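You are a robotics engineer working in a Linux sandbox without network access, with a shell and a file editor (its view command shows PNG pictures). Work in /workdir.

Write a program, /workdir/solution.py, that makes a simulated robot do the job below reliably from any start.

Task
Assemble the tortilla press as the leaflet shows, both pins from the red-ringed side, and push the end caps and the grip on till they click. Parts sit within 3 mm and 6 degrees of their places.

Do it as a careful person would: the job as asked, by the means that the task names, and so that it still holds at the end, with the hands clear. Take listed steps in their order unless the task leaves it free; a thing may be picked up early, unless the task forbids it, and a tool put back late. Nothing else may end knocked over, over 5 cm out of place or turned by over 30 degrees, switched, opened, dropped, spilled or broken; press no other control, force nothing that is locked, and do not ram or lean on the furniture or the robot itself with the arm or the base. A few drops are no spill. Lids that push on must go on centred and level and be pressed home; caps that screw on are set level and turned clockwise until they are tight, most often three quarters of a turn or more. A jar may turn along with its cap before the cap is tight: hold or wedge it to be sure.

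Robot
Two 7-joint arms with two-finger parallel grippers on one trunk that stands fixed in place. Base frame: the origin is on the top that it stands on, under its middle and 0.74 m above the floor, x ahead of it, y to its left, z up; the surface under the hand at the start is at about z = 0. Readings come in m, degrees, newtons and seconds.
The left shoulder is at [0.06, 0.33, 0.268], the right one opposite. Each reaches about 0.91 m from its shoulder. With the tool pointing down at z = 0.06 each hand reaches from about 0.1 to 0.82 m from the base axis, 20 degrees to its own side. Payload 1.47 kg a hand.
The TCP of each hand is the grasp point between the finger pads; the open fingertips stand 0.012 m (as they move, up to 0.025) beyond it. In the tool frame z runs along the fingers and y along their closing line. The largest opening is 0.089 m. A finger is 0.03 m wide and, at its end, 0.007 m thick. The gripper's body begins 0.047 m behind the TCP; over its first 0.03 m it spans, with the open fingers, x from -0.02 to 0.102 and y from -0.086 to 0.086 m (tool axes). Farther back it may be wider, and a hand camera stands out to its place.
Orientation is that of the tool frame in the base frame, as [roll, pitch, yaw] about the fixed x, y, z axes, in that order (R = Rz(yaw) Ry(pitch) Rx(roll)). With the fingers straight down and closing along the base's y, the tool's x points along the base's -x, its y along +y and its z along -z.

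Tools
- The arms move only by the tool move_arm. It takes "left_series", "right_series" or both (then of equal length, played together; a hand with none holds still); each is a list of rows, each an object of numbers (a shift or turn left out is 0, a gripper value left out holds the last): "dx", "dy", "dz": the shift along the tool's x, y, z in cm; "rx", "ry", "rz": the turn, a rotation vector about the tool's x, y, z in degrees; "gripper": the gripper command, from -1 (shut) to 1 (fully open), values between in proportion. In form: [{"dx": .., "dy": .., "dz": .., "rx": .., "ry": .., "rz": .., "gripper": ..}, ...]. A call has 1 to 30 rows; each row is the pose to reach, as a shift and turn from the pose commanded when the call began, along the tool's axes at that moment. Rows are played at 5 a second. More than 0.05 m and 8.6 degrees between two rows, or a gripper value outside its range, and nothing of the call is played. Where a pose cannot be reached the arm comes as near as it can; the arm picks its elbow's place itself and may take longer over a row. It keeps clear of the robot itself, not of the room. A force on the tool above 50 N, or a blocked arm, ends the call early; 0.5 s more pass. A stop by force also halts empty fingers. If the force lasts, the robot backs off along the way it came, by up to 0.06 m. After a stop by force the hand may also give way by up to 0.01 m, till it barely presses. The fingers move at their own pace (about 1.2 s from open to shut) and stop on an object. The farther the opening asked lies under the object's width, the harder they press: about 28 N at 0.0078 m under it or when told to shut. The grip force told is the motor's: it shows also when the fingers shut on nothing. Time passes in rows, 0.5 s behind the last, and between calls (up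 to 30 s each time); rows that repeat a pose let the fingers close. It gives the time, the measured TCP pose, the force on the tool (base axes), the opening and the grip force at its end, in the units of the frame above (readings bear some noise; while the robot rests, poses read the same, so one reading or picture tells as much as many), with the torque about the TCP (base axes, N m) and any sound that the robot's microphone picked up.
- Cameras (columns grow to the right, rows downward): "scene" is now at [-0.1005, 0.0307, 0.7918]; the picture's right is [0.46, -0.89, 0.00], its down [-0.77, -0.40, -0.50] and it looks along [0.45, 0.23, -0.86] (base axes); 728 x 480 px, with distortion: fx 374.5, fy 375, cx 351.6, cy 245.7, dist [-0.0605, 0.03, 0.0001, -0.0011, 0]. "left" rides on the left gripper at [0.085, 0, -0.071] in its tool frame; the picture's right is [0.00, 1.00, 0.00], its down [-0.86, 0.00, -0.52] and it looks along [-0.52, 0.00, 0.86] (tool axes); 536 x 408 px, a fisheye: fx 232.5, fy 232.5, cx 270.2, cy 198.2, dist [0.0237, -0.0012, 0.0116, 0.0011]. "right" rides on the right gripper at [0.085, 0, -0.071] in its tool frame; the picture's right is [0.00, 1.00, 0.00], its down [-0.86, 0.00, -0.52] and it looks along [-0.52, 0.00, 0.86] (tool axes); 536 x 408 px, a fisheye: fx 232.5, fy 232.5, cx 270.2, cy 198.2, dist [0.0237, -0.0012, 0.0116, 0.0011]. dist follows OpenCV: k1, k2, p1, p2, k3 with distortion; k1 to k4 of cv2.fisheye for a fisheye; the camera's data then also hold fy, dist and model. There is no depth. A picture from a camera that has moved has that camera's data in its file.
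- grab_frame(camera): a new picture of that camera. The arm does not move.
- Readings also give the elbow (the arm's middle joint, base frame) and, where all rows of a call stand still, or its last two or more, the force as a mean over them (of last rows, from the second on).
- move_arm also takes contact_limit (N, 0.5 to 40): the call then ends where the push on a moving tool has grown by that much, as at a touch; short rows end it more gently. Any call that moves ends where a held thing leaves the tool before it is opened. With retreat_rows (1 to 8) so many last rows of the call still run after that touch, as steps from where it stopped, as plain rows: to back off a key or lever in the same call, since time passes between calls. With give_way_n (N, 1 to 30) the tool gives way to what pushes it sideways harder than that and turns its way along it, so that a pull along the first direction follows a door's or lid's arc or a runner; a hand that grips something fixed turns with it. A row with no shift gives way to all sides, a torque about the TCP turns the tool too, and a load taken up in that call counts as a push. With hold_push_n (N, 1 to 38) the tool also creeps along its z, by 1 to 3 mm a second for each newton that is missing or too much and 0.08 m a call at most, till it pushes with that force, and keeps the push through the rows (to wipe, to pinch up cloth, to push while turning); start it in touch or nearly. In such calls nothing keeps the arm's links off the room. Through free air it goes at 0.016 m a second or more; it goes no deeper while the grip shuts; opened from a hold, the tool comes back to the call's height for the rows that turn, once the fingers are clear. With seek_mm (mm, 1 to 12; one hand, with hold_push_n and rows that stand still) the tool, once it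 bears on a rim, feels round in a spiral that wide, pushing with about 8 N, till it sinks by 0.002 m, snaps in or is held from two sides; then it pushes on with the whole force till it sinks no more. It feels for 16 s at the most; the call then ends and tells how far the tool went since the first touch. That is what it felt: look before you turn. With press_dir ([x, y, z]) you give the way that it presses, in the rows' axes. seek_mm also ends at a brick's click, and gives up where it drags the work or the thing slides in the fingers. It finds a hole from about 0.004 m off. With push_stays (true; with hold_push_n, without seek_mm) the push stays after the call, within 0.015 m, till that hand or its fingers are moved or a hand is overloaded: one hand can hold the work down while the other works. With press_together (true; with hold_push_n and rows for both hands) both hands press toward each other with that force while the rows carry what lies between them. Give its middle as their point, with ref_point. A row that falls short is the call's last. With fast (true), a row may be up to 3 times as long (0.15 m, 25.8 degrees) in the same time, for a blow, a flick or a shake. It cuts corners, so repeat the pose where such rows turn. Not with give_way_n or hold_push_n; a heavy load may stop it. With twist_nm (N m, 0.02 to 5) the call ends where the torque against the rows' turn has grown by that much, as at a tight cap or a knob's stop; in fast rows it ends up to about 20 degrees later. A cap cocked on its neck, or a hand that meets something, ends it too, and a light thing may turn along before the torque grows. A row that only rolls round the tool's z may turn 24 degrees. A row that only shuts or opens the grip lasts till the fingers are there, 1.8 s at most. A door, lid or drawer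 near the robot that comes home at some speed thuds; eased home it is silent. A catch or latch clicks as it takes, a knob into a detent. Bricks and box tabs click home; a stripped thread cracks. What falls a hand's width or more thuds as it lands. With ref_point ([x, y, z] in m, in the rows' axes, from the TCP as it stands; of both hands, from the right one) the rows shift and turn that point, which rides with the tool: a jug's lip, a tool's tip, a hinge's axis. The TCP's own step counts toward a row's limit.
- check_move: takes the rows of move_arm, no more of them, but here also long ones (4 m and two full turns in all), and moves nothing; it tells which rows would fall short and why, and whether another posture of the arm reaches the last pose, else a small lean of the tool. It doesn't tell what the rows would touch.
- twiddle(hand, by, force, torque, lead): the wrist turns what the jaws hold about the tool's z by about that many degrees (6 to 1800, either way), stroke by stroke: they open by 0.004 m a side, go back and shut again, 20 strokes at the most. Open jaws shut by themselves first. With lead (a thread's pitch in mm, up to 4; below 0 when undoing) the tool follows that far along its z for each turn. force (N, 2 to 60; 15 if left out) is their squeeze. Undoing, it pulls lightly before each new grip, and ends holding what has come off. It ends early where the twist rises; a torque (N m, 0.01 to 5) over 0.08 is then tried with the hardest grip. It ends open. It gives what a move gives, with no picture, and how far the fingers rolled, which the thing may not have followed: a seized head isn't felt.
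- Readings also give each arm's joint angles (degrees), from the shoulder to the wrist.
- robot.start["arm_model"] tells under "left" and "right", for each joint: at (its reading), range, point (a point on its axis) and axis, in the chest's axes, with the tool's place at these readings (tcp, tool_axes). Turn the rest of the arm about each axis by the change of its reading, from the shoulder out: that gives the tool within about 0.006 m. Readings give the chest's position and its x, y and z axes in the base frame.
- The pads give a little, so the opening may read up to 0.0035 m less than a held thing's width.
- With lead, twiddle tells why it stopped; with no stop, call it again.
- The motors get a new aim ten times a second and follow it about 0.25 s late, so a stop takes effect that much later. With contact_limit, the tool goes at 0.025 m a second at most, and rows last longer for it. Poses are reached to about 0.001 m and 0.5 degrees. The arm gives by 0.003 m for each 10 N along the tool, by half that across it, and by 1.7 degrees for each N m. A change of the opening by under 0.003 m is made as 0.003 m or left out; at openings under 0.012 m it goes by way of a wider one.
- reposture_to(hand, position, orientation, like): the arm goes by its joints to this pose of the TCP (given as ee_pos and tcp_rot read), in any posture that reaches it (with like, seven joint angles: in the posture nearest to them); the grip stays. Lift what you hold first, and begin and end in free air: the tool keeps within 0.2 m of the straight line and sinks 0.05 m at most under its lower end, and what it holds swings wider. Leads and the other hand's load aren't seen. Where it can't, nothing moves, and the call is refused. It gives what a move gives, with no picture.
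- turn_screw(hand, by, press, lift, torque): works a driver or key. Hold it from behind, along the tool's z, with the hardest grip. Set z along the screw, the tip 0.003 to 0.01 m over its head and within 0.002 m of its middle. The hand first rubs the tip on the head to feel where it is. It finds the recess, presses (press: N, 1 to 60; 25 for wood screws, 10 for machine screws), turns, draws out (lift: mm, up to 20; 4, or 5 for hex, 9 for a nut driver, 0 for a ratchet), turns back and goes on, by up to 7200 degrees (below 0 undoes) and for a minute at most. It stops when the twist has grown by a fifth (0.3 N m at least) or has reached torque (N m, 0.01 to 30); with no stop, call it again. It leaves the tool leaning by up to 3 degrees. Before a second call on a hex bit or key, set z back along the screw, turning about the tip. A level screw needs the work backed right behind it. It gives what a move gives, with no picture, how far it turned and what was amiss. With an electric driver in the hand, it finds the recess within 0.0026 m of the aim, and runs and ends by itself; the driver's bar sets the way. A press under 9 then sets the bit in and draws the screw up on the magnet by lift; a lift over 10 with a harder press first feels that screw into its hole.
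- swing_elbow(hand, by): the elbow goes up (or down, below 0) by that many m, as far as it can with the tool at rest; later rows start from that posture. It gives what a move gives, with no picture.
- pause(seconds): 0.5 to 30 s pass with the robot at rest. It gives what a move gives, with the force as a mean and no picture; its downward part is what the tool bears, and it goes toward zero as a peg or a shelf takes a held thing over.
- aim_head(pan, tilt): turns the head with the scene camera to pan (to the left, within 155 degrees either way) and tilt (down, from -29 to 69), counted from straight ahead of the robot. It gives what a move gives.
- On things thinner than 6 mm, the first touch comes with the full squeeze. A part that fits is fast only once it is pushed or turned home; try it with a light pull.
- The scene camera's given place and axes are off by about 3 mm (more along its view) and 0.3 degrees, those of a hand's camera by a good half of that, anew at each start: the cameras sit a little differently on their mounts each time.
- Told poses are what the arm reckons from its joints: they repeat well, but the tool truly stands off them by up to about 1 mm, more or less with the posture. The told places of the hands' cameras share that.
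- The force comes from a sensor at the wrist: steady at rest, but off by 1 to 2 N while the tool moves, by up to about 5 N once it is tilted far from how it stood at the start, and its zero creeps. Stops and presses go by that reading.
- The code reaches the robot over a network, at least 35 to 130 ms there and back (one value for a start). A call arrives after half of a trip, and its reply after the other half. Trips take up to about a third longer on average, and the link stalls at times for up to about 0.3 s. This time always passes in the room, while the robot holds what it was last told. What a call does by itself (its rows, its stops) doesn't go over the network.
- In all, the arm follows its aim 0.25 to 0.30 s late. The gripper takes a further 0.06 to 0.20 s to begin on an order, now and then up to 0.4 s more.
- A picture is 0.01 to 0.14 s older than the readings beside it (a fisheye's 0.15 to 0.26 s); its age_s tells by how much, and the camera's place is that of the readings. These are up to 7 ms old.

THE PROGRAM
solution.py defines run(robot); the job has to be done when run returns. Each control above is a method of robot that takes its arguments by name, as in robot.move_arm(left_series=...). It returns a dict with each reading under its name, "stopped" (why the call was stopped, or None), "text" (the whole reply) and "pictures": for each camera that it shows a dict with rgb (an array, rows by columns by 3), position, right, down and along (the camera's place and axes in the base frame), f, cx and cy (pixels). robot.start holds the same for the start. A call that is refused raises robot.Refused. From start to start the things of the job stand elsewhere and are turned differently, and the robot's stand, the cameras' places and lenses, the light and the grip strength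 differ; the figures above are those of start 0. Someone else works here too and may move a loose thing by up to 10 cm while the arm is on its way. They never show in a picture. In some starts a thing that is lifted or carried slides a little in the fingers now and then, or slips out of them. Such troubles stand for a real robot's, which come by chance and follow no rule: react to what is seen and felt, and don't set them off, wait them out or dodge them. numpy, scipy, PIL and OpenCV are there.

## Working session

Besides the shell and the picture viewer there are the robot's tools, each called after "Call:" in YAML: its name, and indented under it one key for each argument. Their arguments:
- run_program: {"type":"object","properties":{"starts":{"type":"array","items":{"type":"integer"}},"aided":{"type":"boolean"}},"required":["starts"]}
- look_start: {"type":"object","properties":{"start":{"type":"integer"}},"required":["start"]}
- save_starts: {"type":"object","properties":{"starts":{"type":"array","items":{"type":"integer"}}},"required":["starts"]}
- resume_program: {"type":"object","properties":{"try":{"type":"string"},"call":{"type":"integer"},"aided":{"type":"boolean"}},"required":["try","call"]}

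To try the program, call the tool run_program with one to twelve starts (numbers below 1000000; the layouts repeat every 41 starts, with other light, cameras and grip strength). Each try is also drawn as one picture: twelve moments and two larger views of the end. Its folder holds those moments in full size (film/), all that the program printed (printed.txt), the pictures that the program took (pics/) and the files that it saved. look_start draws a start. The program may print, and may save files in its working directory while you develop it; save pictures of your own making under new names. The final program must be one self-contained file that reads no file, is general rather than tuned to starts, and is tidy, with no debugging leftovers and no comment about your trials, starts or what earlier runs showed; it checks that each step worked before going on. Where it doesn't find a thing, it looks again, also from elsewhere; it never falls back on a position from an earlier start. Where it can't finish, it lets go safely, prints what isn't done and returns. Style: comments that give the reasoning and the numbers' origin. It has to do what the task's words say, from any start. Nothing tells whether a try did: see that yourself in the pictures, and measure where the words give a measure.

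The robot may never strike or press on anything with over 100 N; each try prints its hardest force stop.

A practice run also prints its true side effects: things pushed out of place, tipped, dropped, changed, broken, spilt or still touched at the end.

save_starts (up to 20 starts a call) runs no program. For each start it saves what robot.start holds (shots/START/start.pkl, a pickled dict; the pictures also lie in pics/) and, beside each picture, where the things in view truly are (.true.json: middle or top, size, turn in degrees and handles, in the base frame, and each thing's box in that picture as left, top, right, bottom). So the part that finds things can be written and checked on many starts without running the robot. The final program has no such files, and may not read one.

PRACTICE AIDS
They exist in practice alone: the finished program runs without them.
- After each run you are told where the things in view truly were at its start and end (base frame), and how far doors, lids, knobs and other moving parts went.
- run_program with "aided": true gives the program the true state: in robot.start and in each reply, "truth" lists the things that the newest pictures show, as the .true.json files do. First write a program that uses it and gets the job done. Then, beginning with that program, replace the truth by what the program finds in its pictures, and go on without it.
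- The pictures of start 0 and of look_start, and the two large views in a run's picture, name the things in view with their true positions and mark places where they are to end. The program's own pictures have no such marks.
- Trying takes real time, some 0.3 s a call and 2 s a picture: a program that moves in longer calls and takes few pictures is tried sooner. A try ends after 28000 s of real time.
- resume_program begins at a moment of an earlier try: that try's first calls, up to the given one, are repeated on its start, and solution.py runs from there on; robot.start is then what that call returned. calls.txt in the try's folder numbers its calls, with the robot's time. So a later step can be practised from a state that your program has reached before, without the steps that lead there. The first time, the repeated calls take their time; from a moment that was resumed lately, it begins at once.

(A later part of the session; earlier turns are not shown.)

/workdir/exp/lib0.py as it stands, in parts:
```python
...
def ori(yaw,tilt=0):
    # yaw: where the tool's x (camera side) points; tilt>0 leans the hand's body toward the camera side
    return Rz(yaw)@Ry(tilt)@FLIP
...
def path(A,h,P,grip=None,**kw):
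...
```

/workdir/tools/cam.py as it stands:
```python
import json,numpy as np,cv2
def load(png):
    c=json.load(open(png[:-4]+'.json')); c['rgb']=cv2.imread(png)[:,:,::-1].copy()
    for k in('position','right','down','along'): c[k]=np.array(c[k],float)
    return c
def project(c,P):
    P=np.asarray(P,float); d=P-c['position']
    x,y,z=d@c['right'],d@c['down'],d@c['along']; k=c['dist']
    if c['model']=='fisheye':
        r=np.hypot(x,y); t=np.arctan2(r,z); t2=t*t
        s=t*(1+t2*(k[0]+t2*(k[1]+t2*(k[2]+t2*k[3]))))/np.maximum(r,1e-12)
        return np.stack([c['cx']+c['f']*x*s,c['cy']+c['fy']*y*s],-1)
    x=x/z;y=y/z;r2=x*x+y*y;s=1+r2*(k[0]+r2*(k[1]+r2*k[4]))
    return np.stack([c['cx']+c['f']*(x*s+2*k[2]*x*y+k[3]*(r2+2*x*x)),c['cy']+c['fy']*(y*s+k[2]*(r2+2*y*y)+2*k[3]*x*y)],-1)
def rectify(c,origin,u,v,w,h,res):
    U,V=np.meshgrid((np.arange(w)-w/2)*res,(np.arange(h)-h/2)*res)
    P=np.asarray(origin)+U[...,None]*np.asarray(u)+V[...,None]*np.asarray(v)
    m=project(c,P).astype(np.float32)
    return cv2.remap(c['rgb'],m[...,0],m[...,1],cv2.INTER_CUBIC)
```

View /tmp/a0.png

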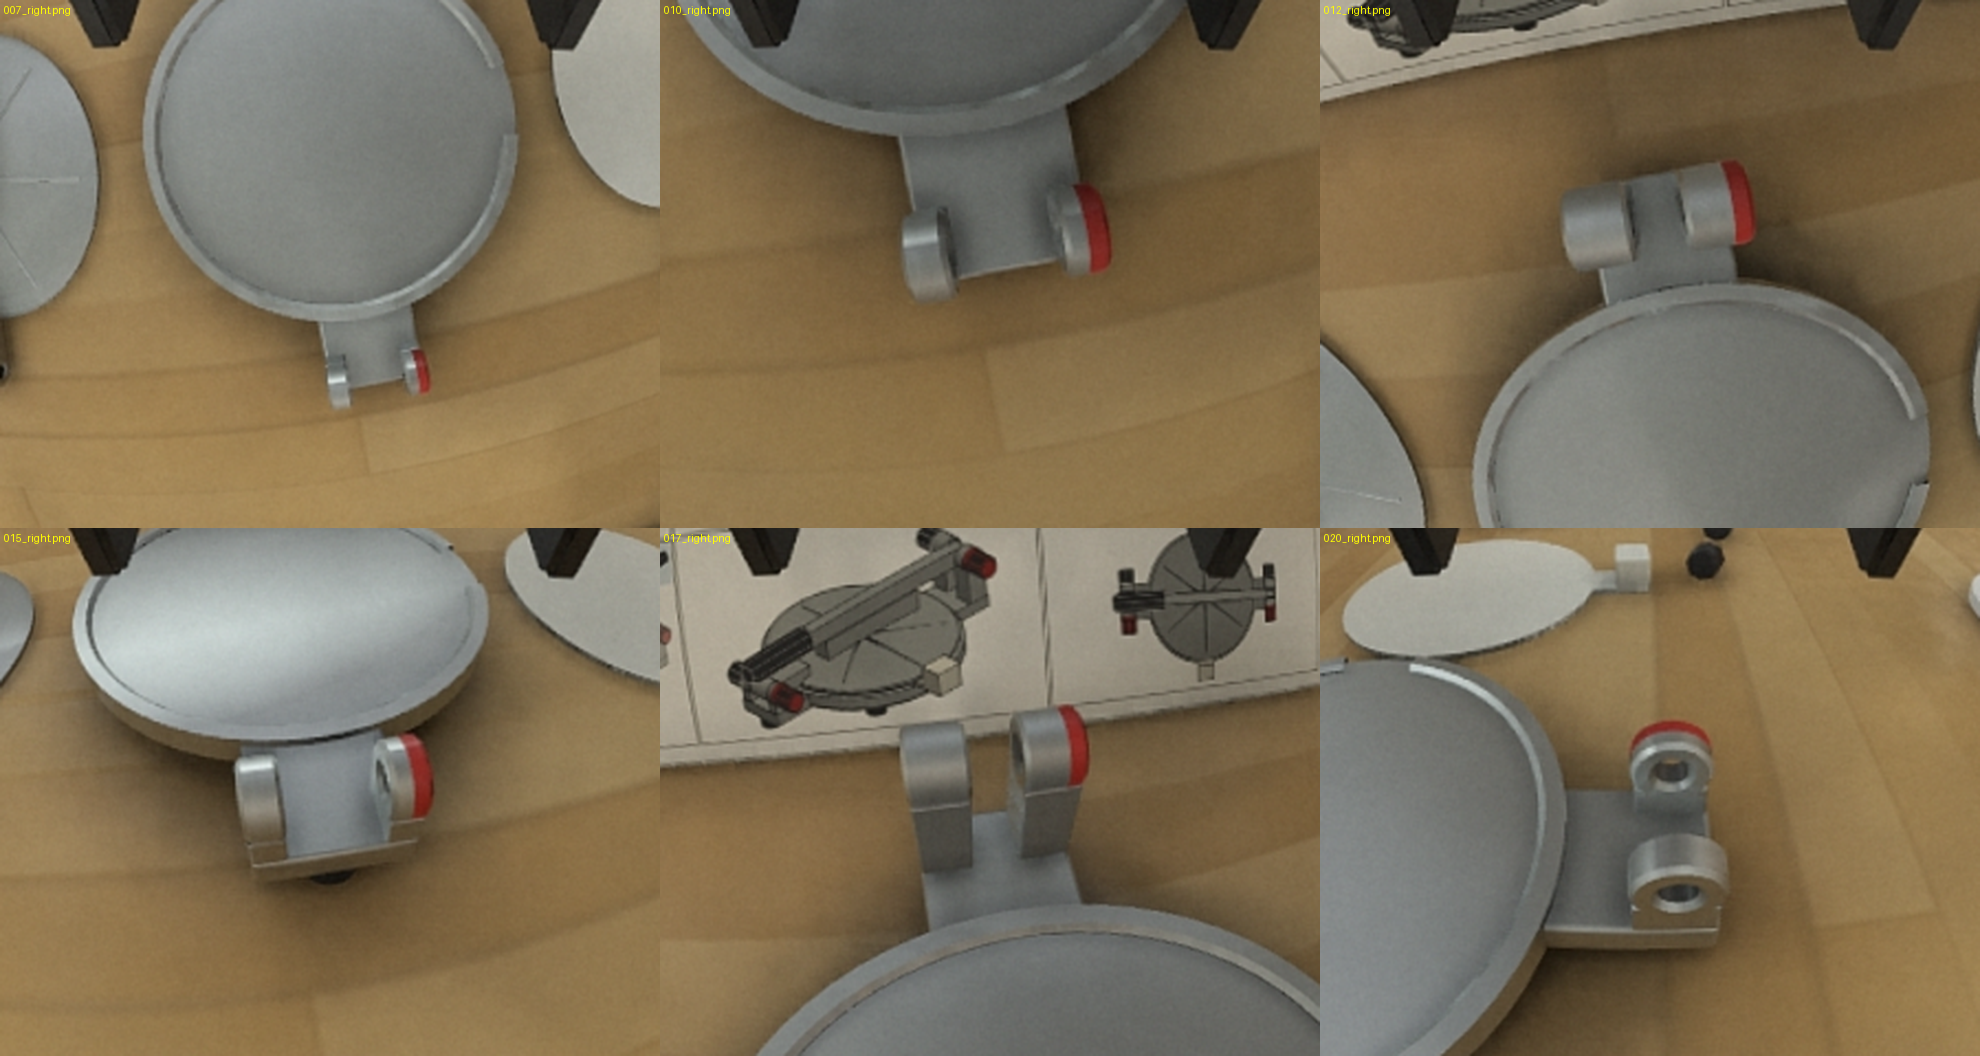

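View /tmp/a1.png

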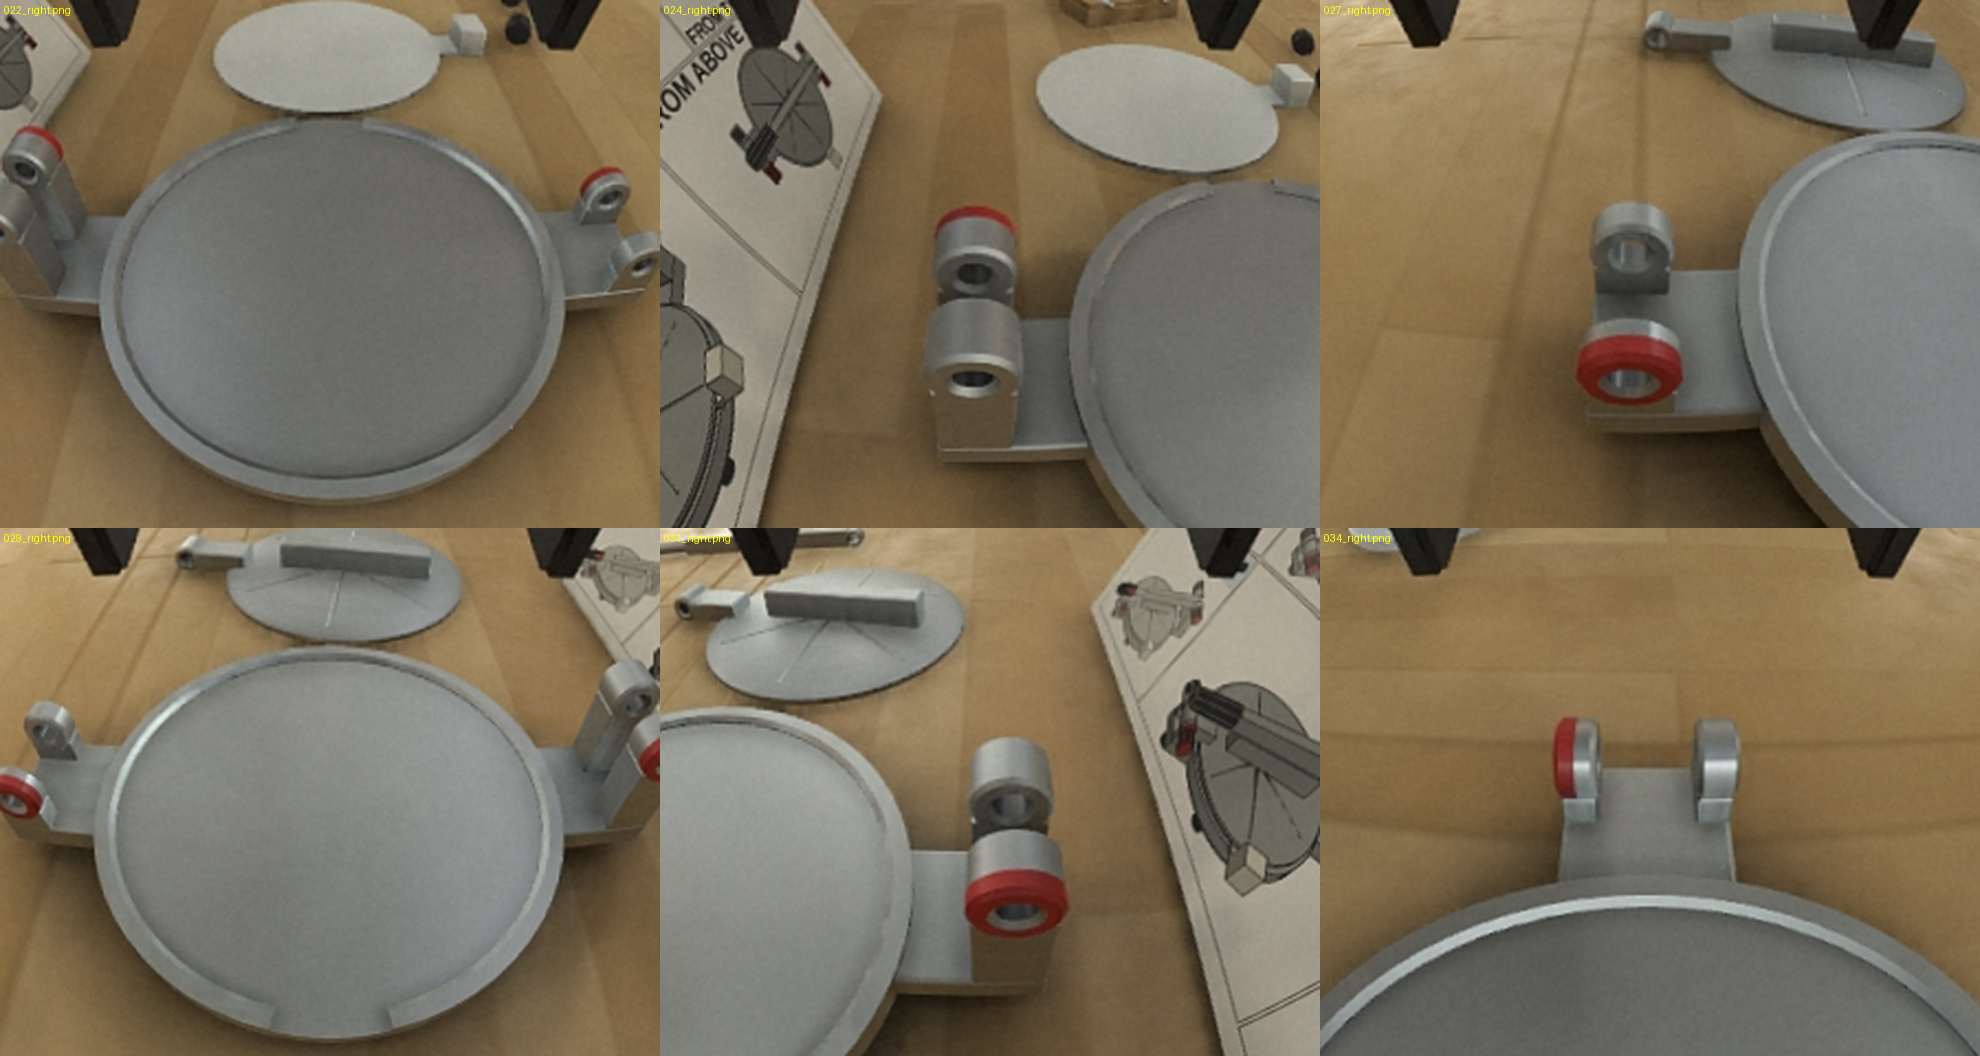

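View /tmp/a2.png

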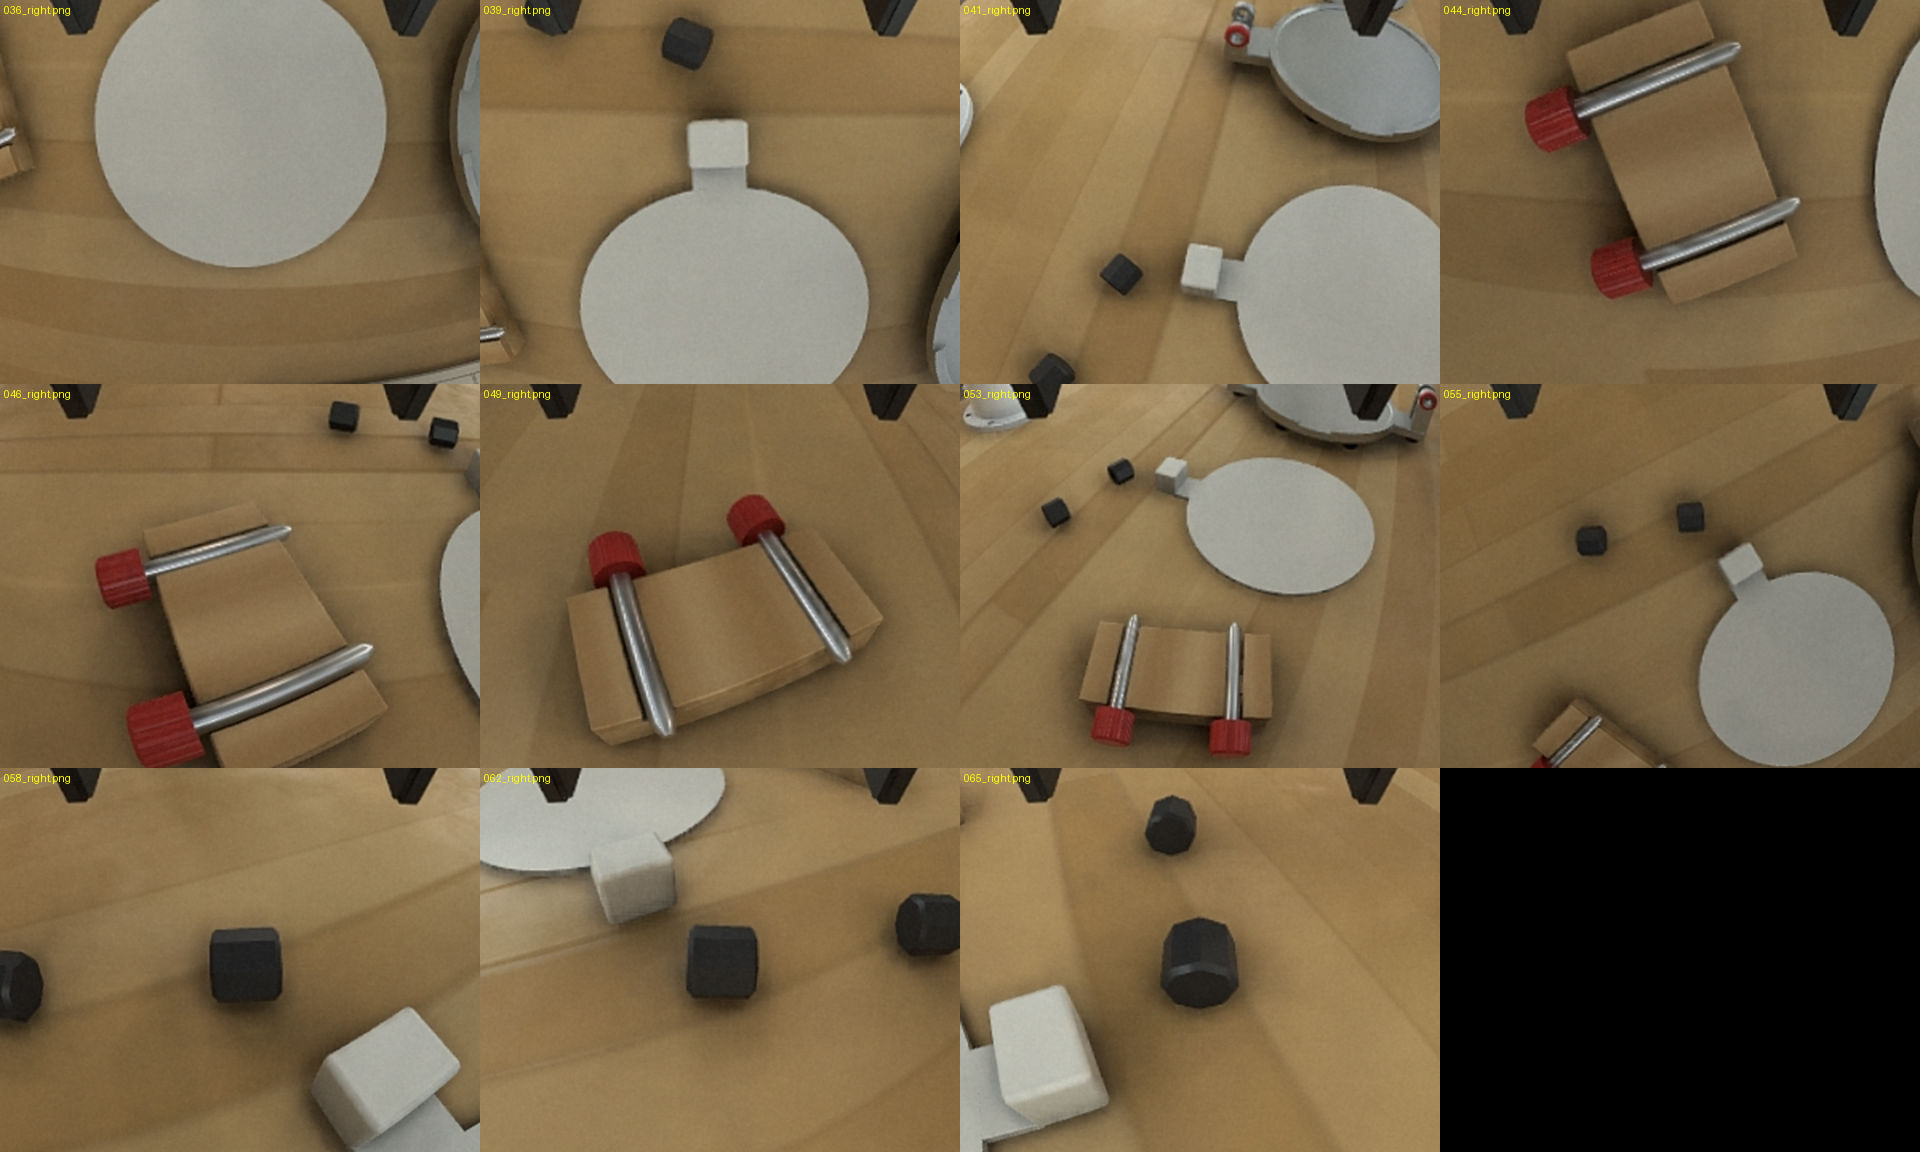

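View /tmp/a3.png

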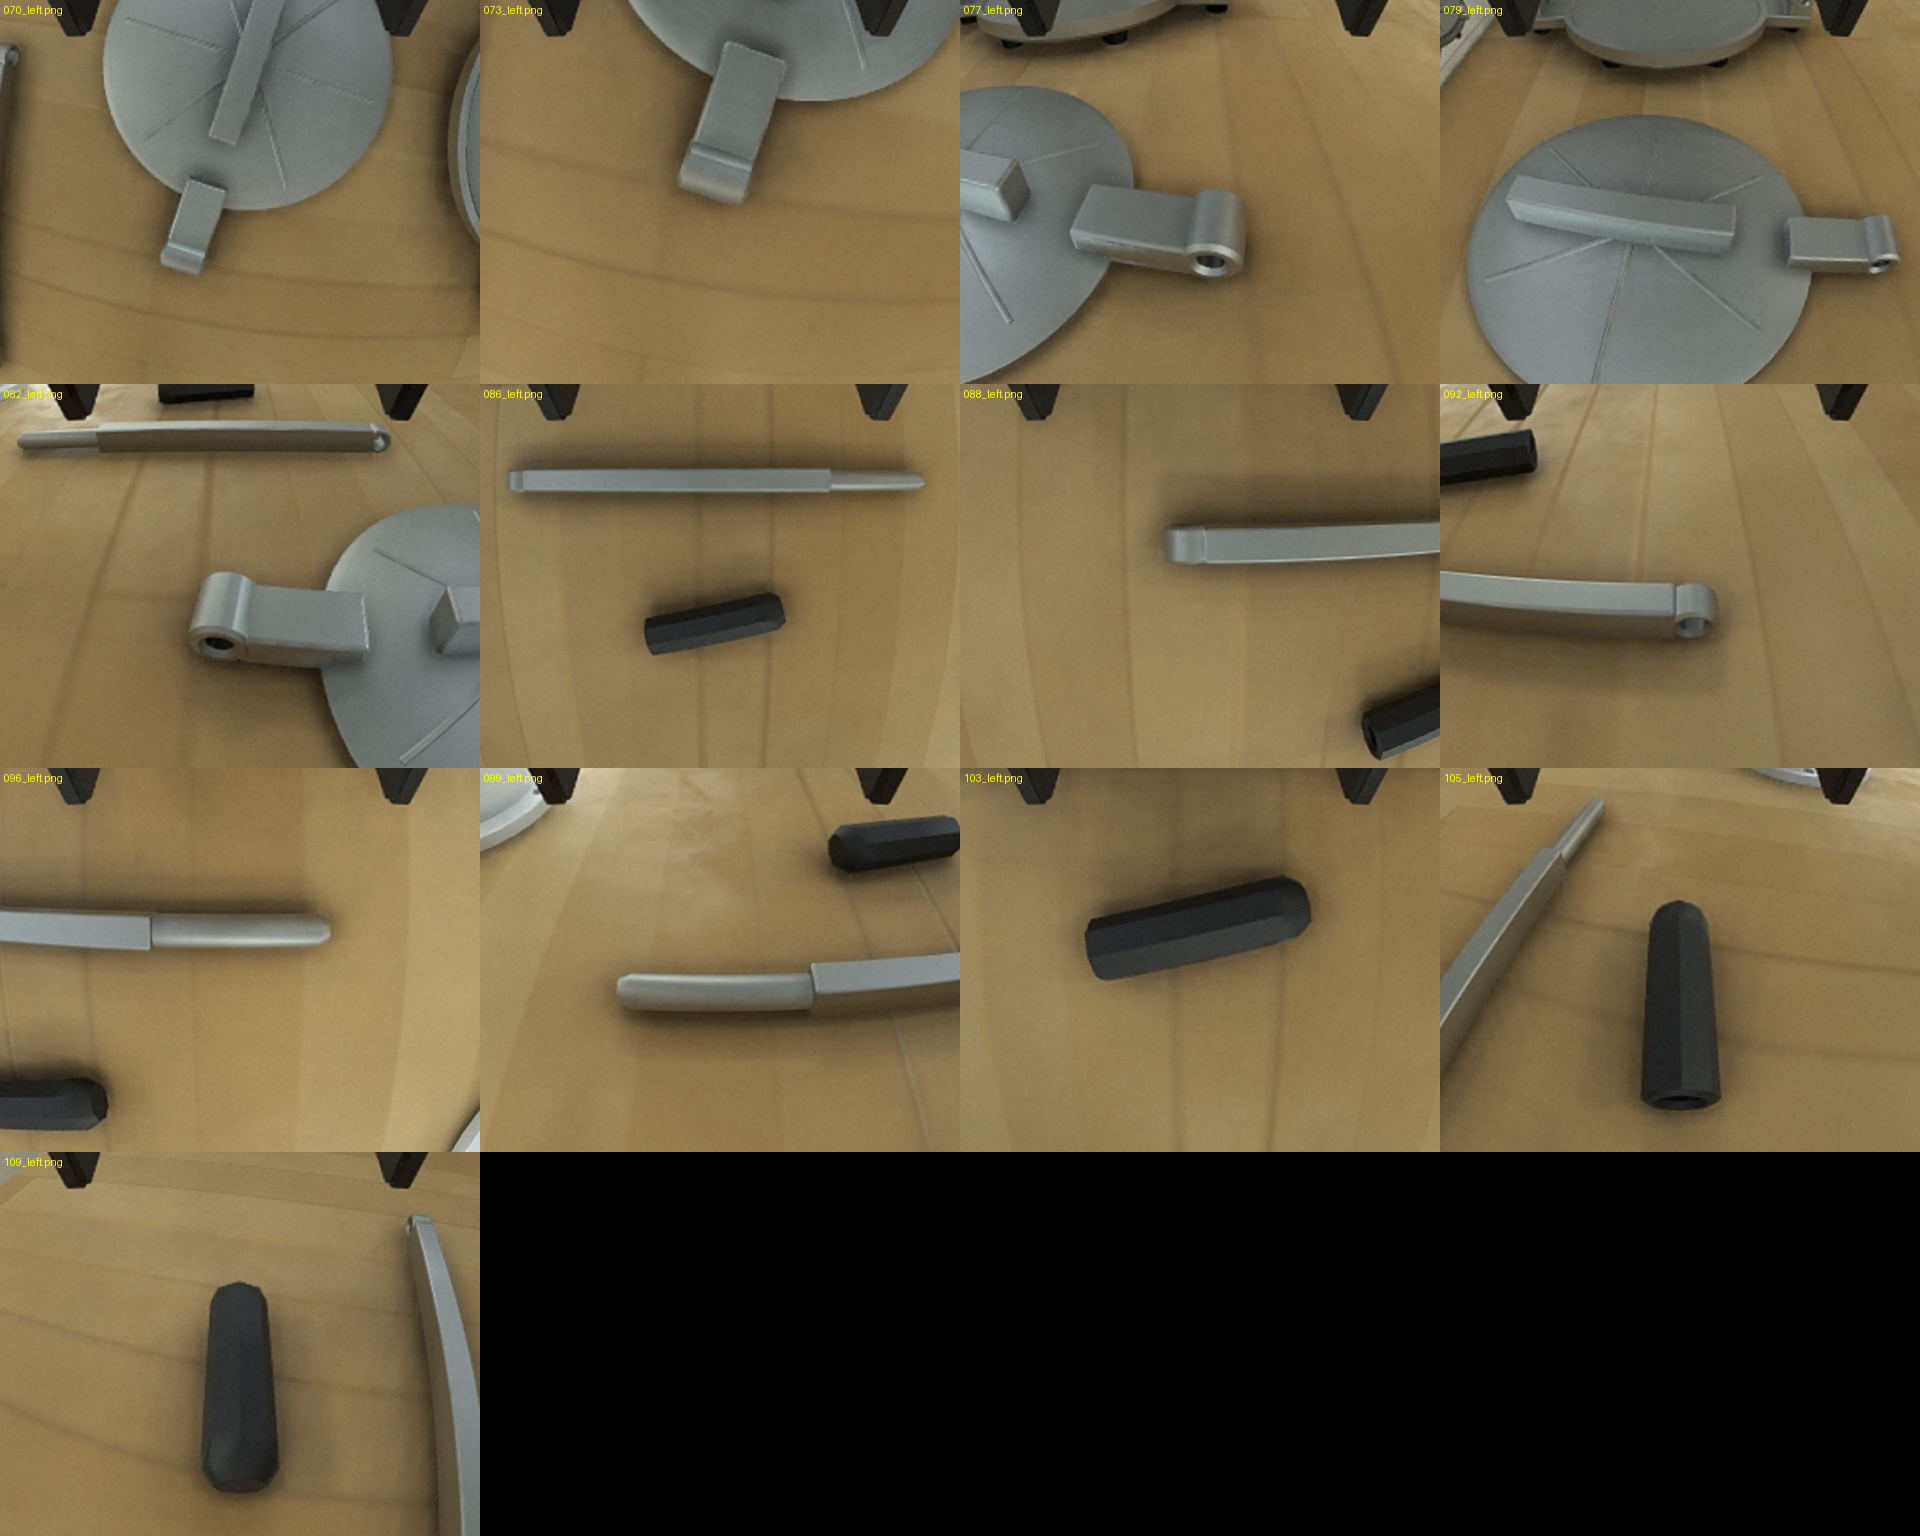

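```bash
cd /workdir
cat > /tmp/f.py <<'E'
import sys; sys.path.insert(0,'/workdir/tools')
from cam import *
import pickle
from scipy.spatial.transform import Rotation as Rot
np.set_printoptions(precision=4,suppress=True)
ims=[]
for s in range(8):
    st=pickle.load(open(f'/workdir/shots/{s}/start.pkl','rb'))
    for h in('left','right'):
        c=st['pictures'][h]; R=Rot.from_euler('xyz',st[h+'_tcp_rot'],degrees=True).as_matrix(); p=np.array(st[h+'_ee_pos'])
        print(s,h,R.T@(c['position']-p),R.T@c['along'],R.T@c['right'],c['f'],c['fy'],c['cx'],c['cy'],c['dist'],st[h+'_opening'])
        if s<3:
            im=cv2.resize(c['rgb'][200:400,60:480],None,fx=2.2,fy=2.2,interpolation=cv2.INTER_CUBIC)
            im=(255*(im/255.)**0.6).astype(np.uint8)
            for sy in(-1,1):
                for y in (0.0444,0.0514):
                  P=np.array([[0.015,sy*y,-0.03],[0.015,sy*y,0.012],[-0.015,sy*y,0.012],[-0.015,sy*y,-0.03]])
                  q=(project(c,P@R.T+p)-[60,200]+0.5)*2.2-0.5
                  cv2.polylines(im,[(q*16).astype(np.int32)],False,(255,0,0),1,cv2.LINE_AA,4)
            ims.append(im)
cv2.imwrite('/tmp/a.png',np.vstack([np.hstack(ims[i*2:i*2+2]) for i in range(3)])[:,:,::-1])
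E
python3 /tmp/f.py
```

```text
0 left [ 0.0844 -0.0006 -0.0701] [-0.5173 -0.0006  0.8558] [-0.0009  1.      0.    ] 232.5 232.5 270.2 198.2 [ 0.0237 -0.0012  0.0116  0.0011] 0.0887
0 right [ 0.0851 -0.0002 -0.0703] [-0.5173 -0.0003  0.8559] [-0.0008  1.     -0.0001] 232.5 232.5 270.2 198.2 [ 0.0237 -0.0012  0.0116  0.0011] 0.0887
1 left [ 0.0844  0.0001 -0.0701] [-0.5177  0.0014  0.8556] [ 0.0002  1.     -0.0016] 232.5 232.5 270.2 198.2 [ 0.0237 -0.0012  0.0116  0.0011] 0.0887
1 right [ 0.0851 -0.0002 -0.0704] [-0.5174  0.0011  0.8558] [ 0.0004  1.     -0.001 ] 232.5 232.5 270.2 198.2 [ 0.0237 -0.0012  0.0116  0.0011] 0.0887
2 left [ 0.0855 -0.0006 -0.07  ] [-0.5196  0.0014  0.8545] [-0.0006  1.     -0.002 ] 232.5 232.5 270.2 198.2 [ 0.0237 -0.0012  0.0116  0.0011] 0.0888
2 right [ 0.0849  0.     -0.0706] [-0.5192  0.0015  0.8546] [-0.0002  1.     -0.0018] 232.5 232.5 270.2 198.2 [ 0.0237 -0.0012  0.0116  0.0011] 0.0888
3 left [ 0.0846 -0.0003 -0.07  ] [-0.5178  0.0003  0.8555] [ 0.0001  1.     -0.0003] 232.5 232.5 270.2 198.2 [ 0.0237 -0.0012  0.0116  0.0011] 0.0888
3 right [ 0.0851  0.0001 -0.0703] [-0.5165 -0.0003  0.8563] [-0.0003  1.      0.0001] 232.5 232.5 270.2 198.2 [ 0.0237 -0.0012  0.0116  0.0011] 0.0888
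4 left [ 0.0842  0.0003 -0.0701] [-0.5176 -0.0004  0.8556] [-0.0023  1.     -0.001 ] 232.5 232.5 270.2 198.2 [ 0.0237 -0.0012  0.0116  0.0011] 0.0888
4 right [ 0.0852 -0.0005 -0.0703] [-0.5177  0.0005  0.8556] [-0.0011  1.     -0.0012] 232.5 232.5 270.2 198.2 [ 0.0237 -0.0012  0.0116  0.0011] 0.0888
5 left [ 0.0856 -0.0003 -0.07  ] [-0.5173 -0.0012  0.8559] [-0.0007  1.      0.0011] 232.5 232.5 270.2 198.2 [ 0.0237 -0.0012  0.0116  0.0011] 0.0888
5 right [ 0.0854  0.0003 -0.0704] [-0.519  -0.0014  0.8548] [-0.001  1.     0.001] 232.5 232.5 270.2 198.2 [ 0.0237 -0.0012  0.0116  0.0011] 0.0888
6 left [ 0.0849  0.0004 -0.0703] [-0.5171  0.001   0.8559] [-0.0004  1.     -0.0014] 232.5 232.5 270.2 198.2 [ 0.0237 -0.0012  0.0116  0.0011] 0.0889
6 right [ 0.0849 -0.0003 -0.0703] [-0.5176  0.0013  0.8556] [ 0.0008  1.     -0.0011] 232.5 232.5 270.2 198.2 [ 0.0237 -0.0012  0.0116  0.0011] 0.0889
7 left [ 0.085   0.0007 -0.0702] [-0.5172  0.0012  0.8559] [ 0.0008  1.     -0.001 ] 232.5 232.5 270.2 198.2 [ 0.0237 -0.0012  0.0116  0.0011] 0.089
7 right [ 0.0848  0.     -0.0705] [-0.5172  0.0018  0.8559] [ 0.0007  1.     -0.0015] 232.5 232.5 270.2 198.2 [ 0.0237 -0.0012  0.0116  0.0011] 0.089
```

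View /tmp/a.png

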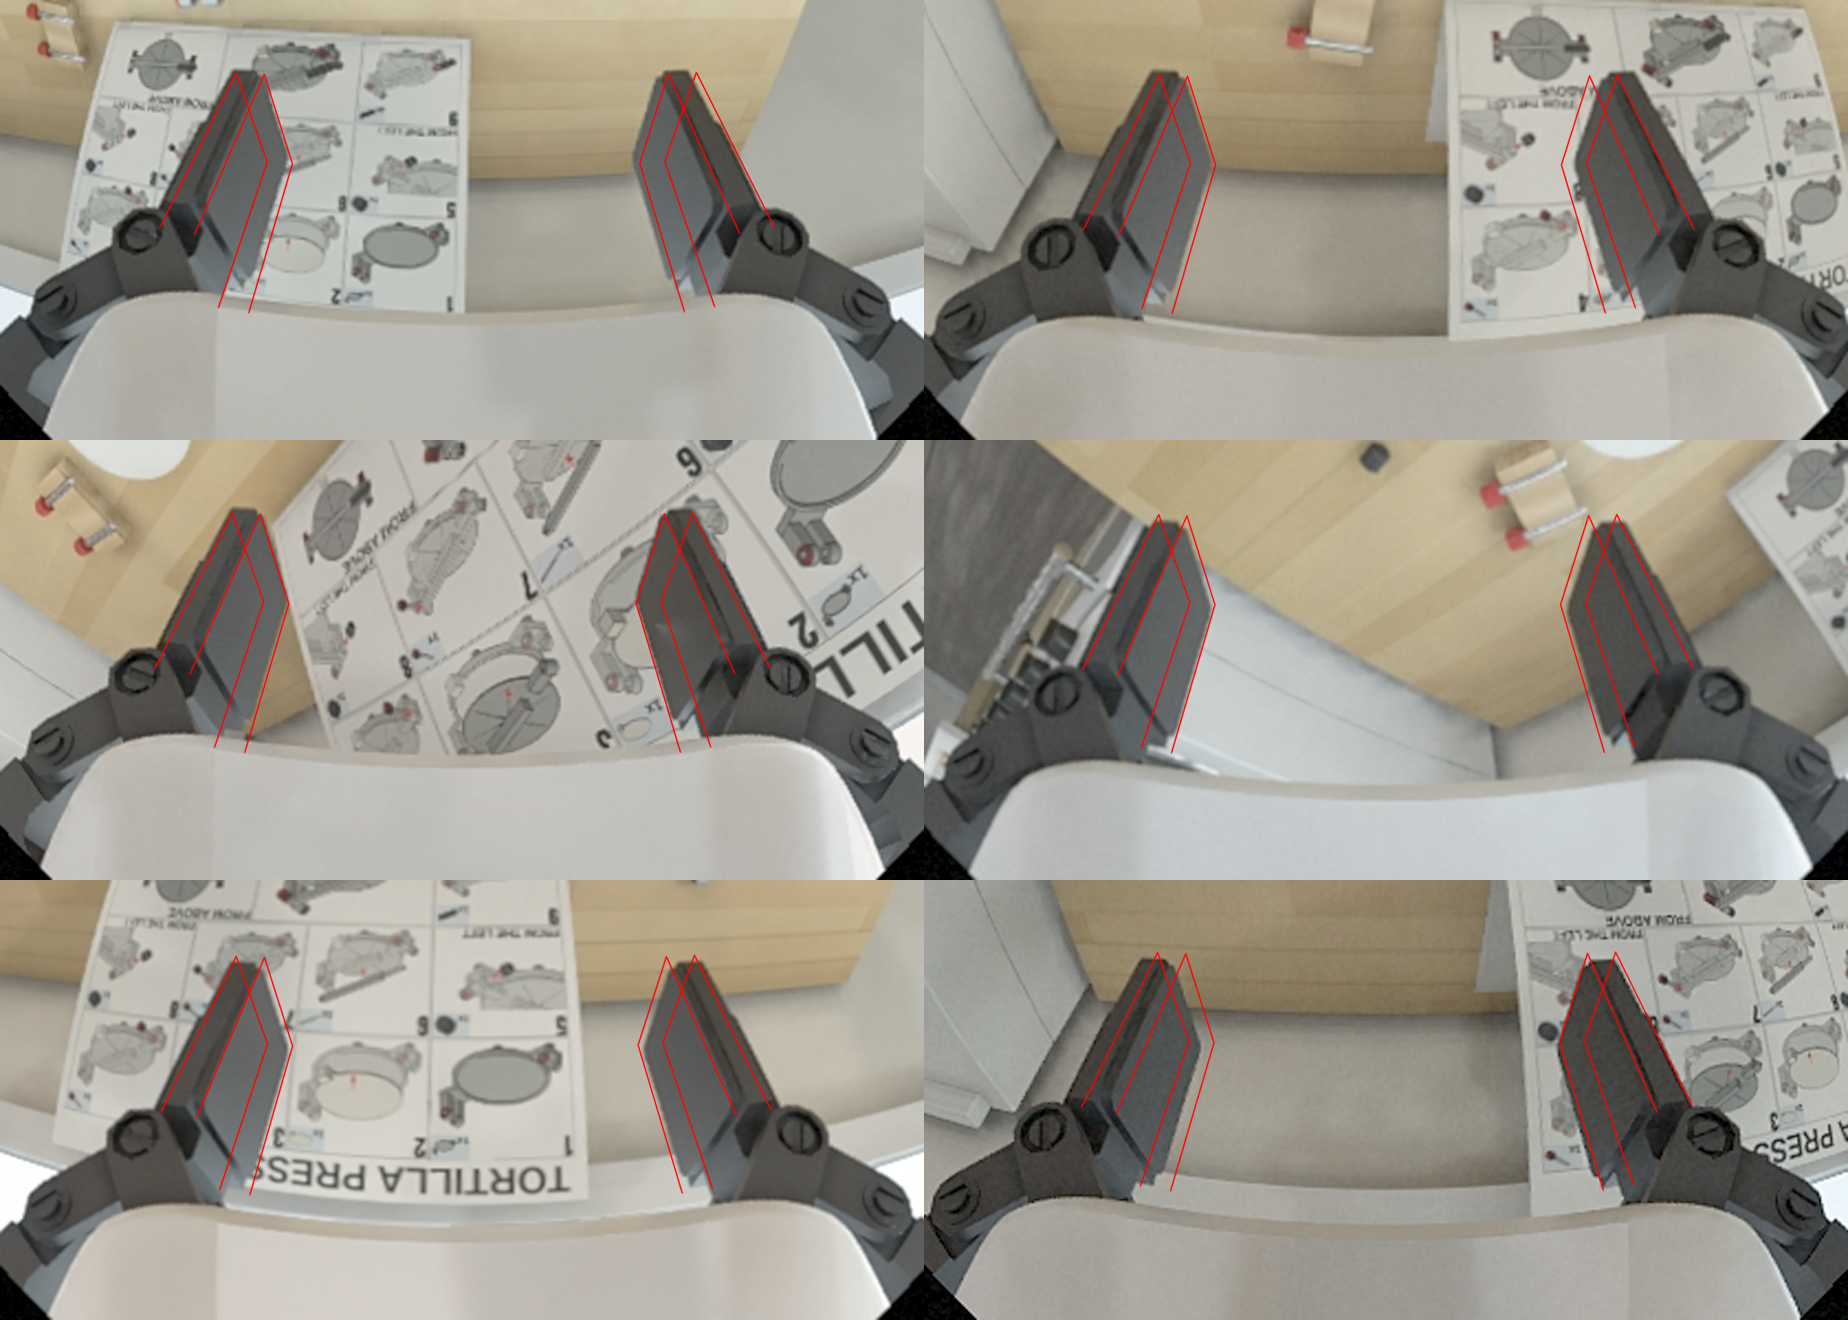

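```bash
cd /workdir; cat > /tmp/f.py <<'E'
import sys,glob,re; sys.path.insert(0,'/workdir/tools'); sys.path.insert(0,'/workdir/exp')
from cam import *
from lib0 import *
f=[x for x in sorted(glob.glob('/workdir/runs/006_start22/pics/*.png')) if '/000_' not in x]
L=[l for l in open('/workdir/runs/006_start22/printed.txt') if l.startswith('view')]
for x,l in zip(f,L):
    c=load(x); m=re.search(r'\[(.*?)\] (\S+) (\S+) ',l); p=np.array(m.group(1).split(),float); R=ori(float(m.group(2)),float(m.group(3)))
    print(x[-14:],R.T@(c['position']-p),R.T@c['along'],R.T@c['right'],c['age_s'])
import pickle
for s in list(range(43))+[82]:
    st=pickle.load(open(f'/workdir/shots/{s}/start.pkl','rb'))
    k=[(c['f'],c['cx'],c['cy'],c['dist'][0]) for c in st['pictures'].values()]
    if s in(0,1,2,20,41,42,82): print(s,k)
E
python3 /tmp/f.py
```

```text
/007_right.png [ 0.0852  0.0005 -0.0703] [-0.5191 -0.0013  0.8548] [-0.0036  1.     -0.0007] 0.183
/010_right.png [ 0.0859 -0.     -0.0705] [-0.5192 -0.0009  0.8547] [-0.0035  1.     -0.001 ] 0.167
/012_right.png [ 0.0894  0.0005 -0.0731] [-0.5593  0.0106  0.8288] [ 0.0032  0.9999 -0.0106] 0.184
/015_right.png [ 0.0809 -0.0013 -0.0816] [-0.4703 -0.0105  0.8825] [-0.0001  0.9999  0.0118] 0.174
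/017_right.png [ 0.0853  0.0005 -0.0705] [-0.522  0.001  0.853] [0.0026 1.     0.0003] 0.18
/020_right.png [ 0.085  -0.     -0.0707] [-0.5147  0.0024  0.8573] [-0.0001  1.     -0.0028] 0.177
/022_right.png [ 0.0857  0.0006 -0.0712] [-0.5162  0.0028  0.8566] [-0.003   1.     -0.0051] 0.181
/024_right.png [ 0.0849  0.0001 -0.072 ] [-0.5151  0.0055  0.8571] [ 0.0011  1.     -0.0057] 0.185
/027_right.png [ 0.0855 -0.0006 -0.0711] [-0.5158 -0.0019  0.8567] [0.002  1.     0.0034] 0.183
/029_right.png [ 0.0844 -0.0007 -0.0707] [-0.5147  0.002   0.8573] [0.0057 1.     0.0011] 0.191
/031_right.png [ 0.0844 -0.0011 -0.0703] [-0.5183  0.0005  0.8553] [0.0032 1.     0.0014] 0.185
/034_right.png [ 0.0856 -0.0004 -0.0705] [-0.5129  0.005   0.8586] [ 0.0038  1.     -0.0035] 0.172
/036_right.png [ 0.0862 -0.0003 -0.0705] [-0.513  -0.0005  0.8584] [0.0028 1.     0.0023] 0.169
/039_right.png [ 0.1084  0.0002 -0.1089] [-0.5105 -0.0023  0.8598] [0.0046 1.     0.0054] 0.196
/041_right.png [ 0.0463 -0.0145 -0.172 ] [-0.3778  0.1656  0.911 ] [ 0.2279  0.9702 -0.0819] 0.199
/044_right.png [ 0.085  -0.0001 -0.0715] [-0.5116  0.0055  0.8592] [-0.0001  1.     -0.0064] 0.18
/046_right.png [ 0.0855  0.     -0.0718] [-0.5142  0.0049  0.8577] [-0.0021  1.     -0.007 ] 0.187
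/049_right.png [ 0.0848  0.0002 -0.0711] [-0.5197 -0.0001  0.8544] [-0.0009  1.     -0.0003] 0.172
/053_right.png [ 0.0554 -0.0456 -0.1517] [-0.4323  0.3437  0.8336] [ 0.4214  0.8944 -0.1502] 0.176
/055_right.png [ 0.1769  0.0109 -0.1833] [-0.5926 -0.0198  0.8052] [-0.0771  0.9965 -0.0322] 0.17
/058_right.png [ 0.0853  0.0005 -0.0698] [-0.5185 -0.0014  0.855 ] [-0.0037  1.     -0.0006] 0.199
/062_right.png [ 0.0849 -0.0002 -0.0705] [-0.5166 -0.0038  0.8562] [-0.0039  1.      0.002 ] 0.185
/065_right.png [ 0.0852 -0.0006 -0.07  ] [-0.5182 -0.0015  0.8552] [0.0004 1.     0.002 ] 0.174
s/070_left.png [ 0.0839  0.0004 -0.0707] [-0.514   0.0007  0.8578] [-0.0009  1.     -0.0013] 0.22
s/073_left.png [ 0.0844  0.0003 -0.0704] [-0.5175  0.0006  0.8557] [-0.0005  1.     -0.001 ] 0.235
s/077_left.png [ 0.0857  0.0005 -0.07  ] [-0.5168  0.0011  0.856 ] [-0.0013  1.     -0.002 ] 0.226
s/079_left.png [ 0.0859  0.0003 -0.0705] [-0.5165 -0.0003  0.8563] [-0.0003  1.      0.0003] 0.231
s/082_left.png [ 0.0852 -0.0002 -0.0701] [-0.515  -0.0026  0.8572] [-0.0025  1.      0.0015] 0.239
s/086_left.png [ 0.0846  0.0005 -0.0704] [-0.5164 -0.0018  0.8563] [-0.0031  1.      0.0003] 0.236
s/088_left.png [ 0.0855  0.0007 -0.0701] [-0.5163 -0.0021  0.8564] [-0.0031  1.      0.0006] 0.244
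s/092_left.png [ 0.0849 -0.0003 -0.07  ] [-0.5198 -0.0018  0.8543] [-0.0023  1.      0.0006] 0.231
s/096_left.png [ 0.0849  0.0004 -0.0701] [-0.519  -0.0001  0.8548] [-0.0023  1.     -0.0012] 0.222
s/099_left.png [ 0.085  -0.0007 -0.0703] [-0.5167 -0.002   0.8562] [0.0012 1.     0.003 ] 0.236
s/103_left.png [ 0.0848  0.0002 -0.0699] [-0.5181  0.003   0.8554] [ 0.0011  1.     -0.0029] 0.233
s/105_left.png [ 0.0859  0.0006 -0.07  ] [-0.5177 -0.0033  0.8556] [-0.0017  1.0001  0.0028] 0.219
s/109_left.png [ 0.0847 -0.0003 -0.0702] [-0.5183  0.0026  0.8552] [-0.0001  1.     -0.0032] 0.222
0 [(374.5, 351.6, 245.7, np.float64(-0.0605)), (232.5, 270.2, 198.2, np.float64(0.0237)), (232.5, 270.2, 198.2, np.float64(0.0237))]
1 [(378.2, 351.6, 245.7, np.float64(-0.0605)), (232.5, 270.2, 198.2, np.float64(0.0237)), (232.5, 270.2, 198.2, np.float64(0.0237))]
2 [(295.0, 351.6, 245.7, np.float64(-0.0605)), (232.5, 270.2, 198.2, np.float64(0.0237)), (232.5, 270.2, 198.2, np.float64(0.0237))]
20 [(349.4, 351.6, 245.7, np.float64(-0.0605)), (232.5, 270.2, 198.2, np.float64(0.0237)), (232.5, 270.2, 198.2, np.float64(0.0237))]
41 [(346.9, 351.6, 245.7, np.float64(-0.0605)), (232.5, 270.2, 198.2, np.float64(0.0237)), (232.5, 270.2, 198.2, np.float64(0.0237))]
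42 [(316.5, 351.6, 245.7, np.float64(-0.0605)), (232.5, 270.2, 198.2, np.float64(0.0237)), (232.5, 270.2, 198.2, np.float64(0.0237))]
82 [(378.1, 351.6, 245.7, np.float64(-0.0605)), (232.5, 270.2, 198.2, np.float64(0.0237)), (232.5, 270.2, 198.2, np.float64(0.0237))]
```

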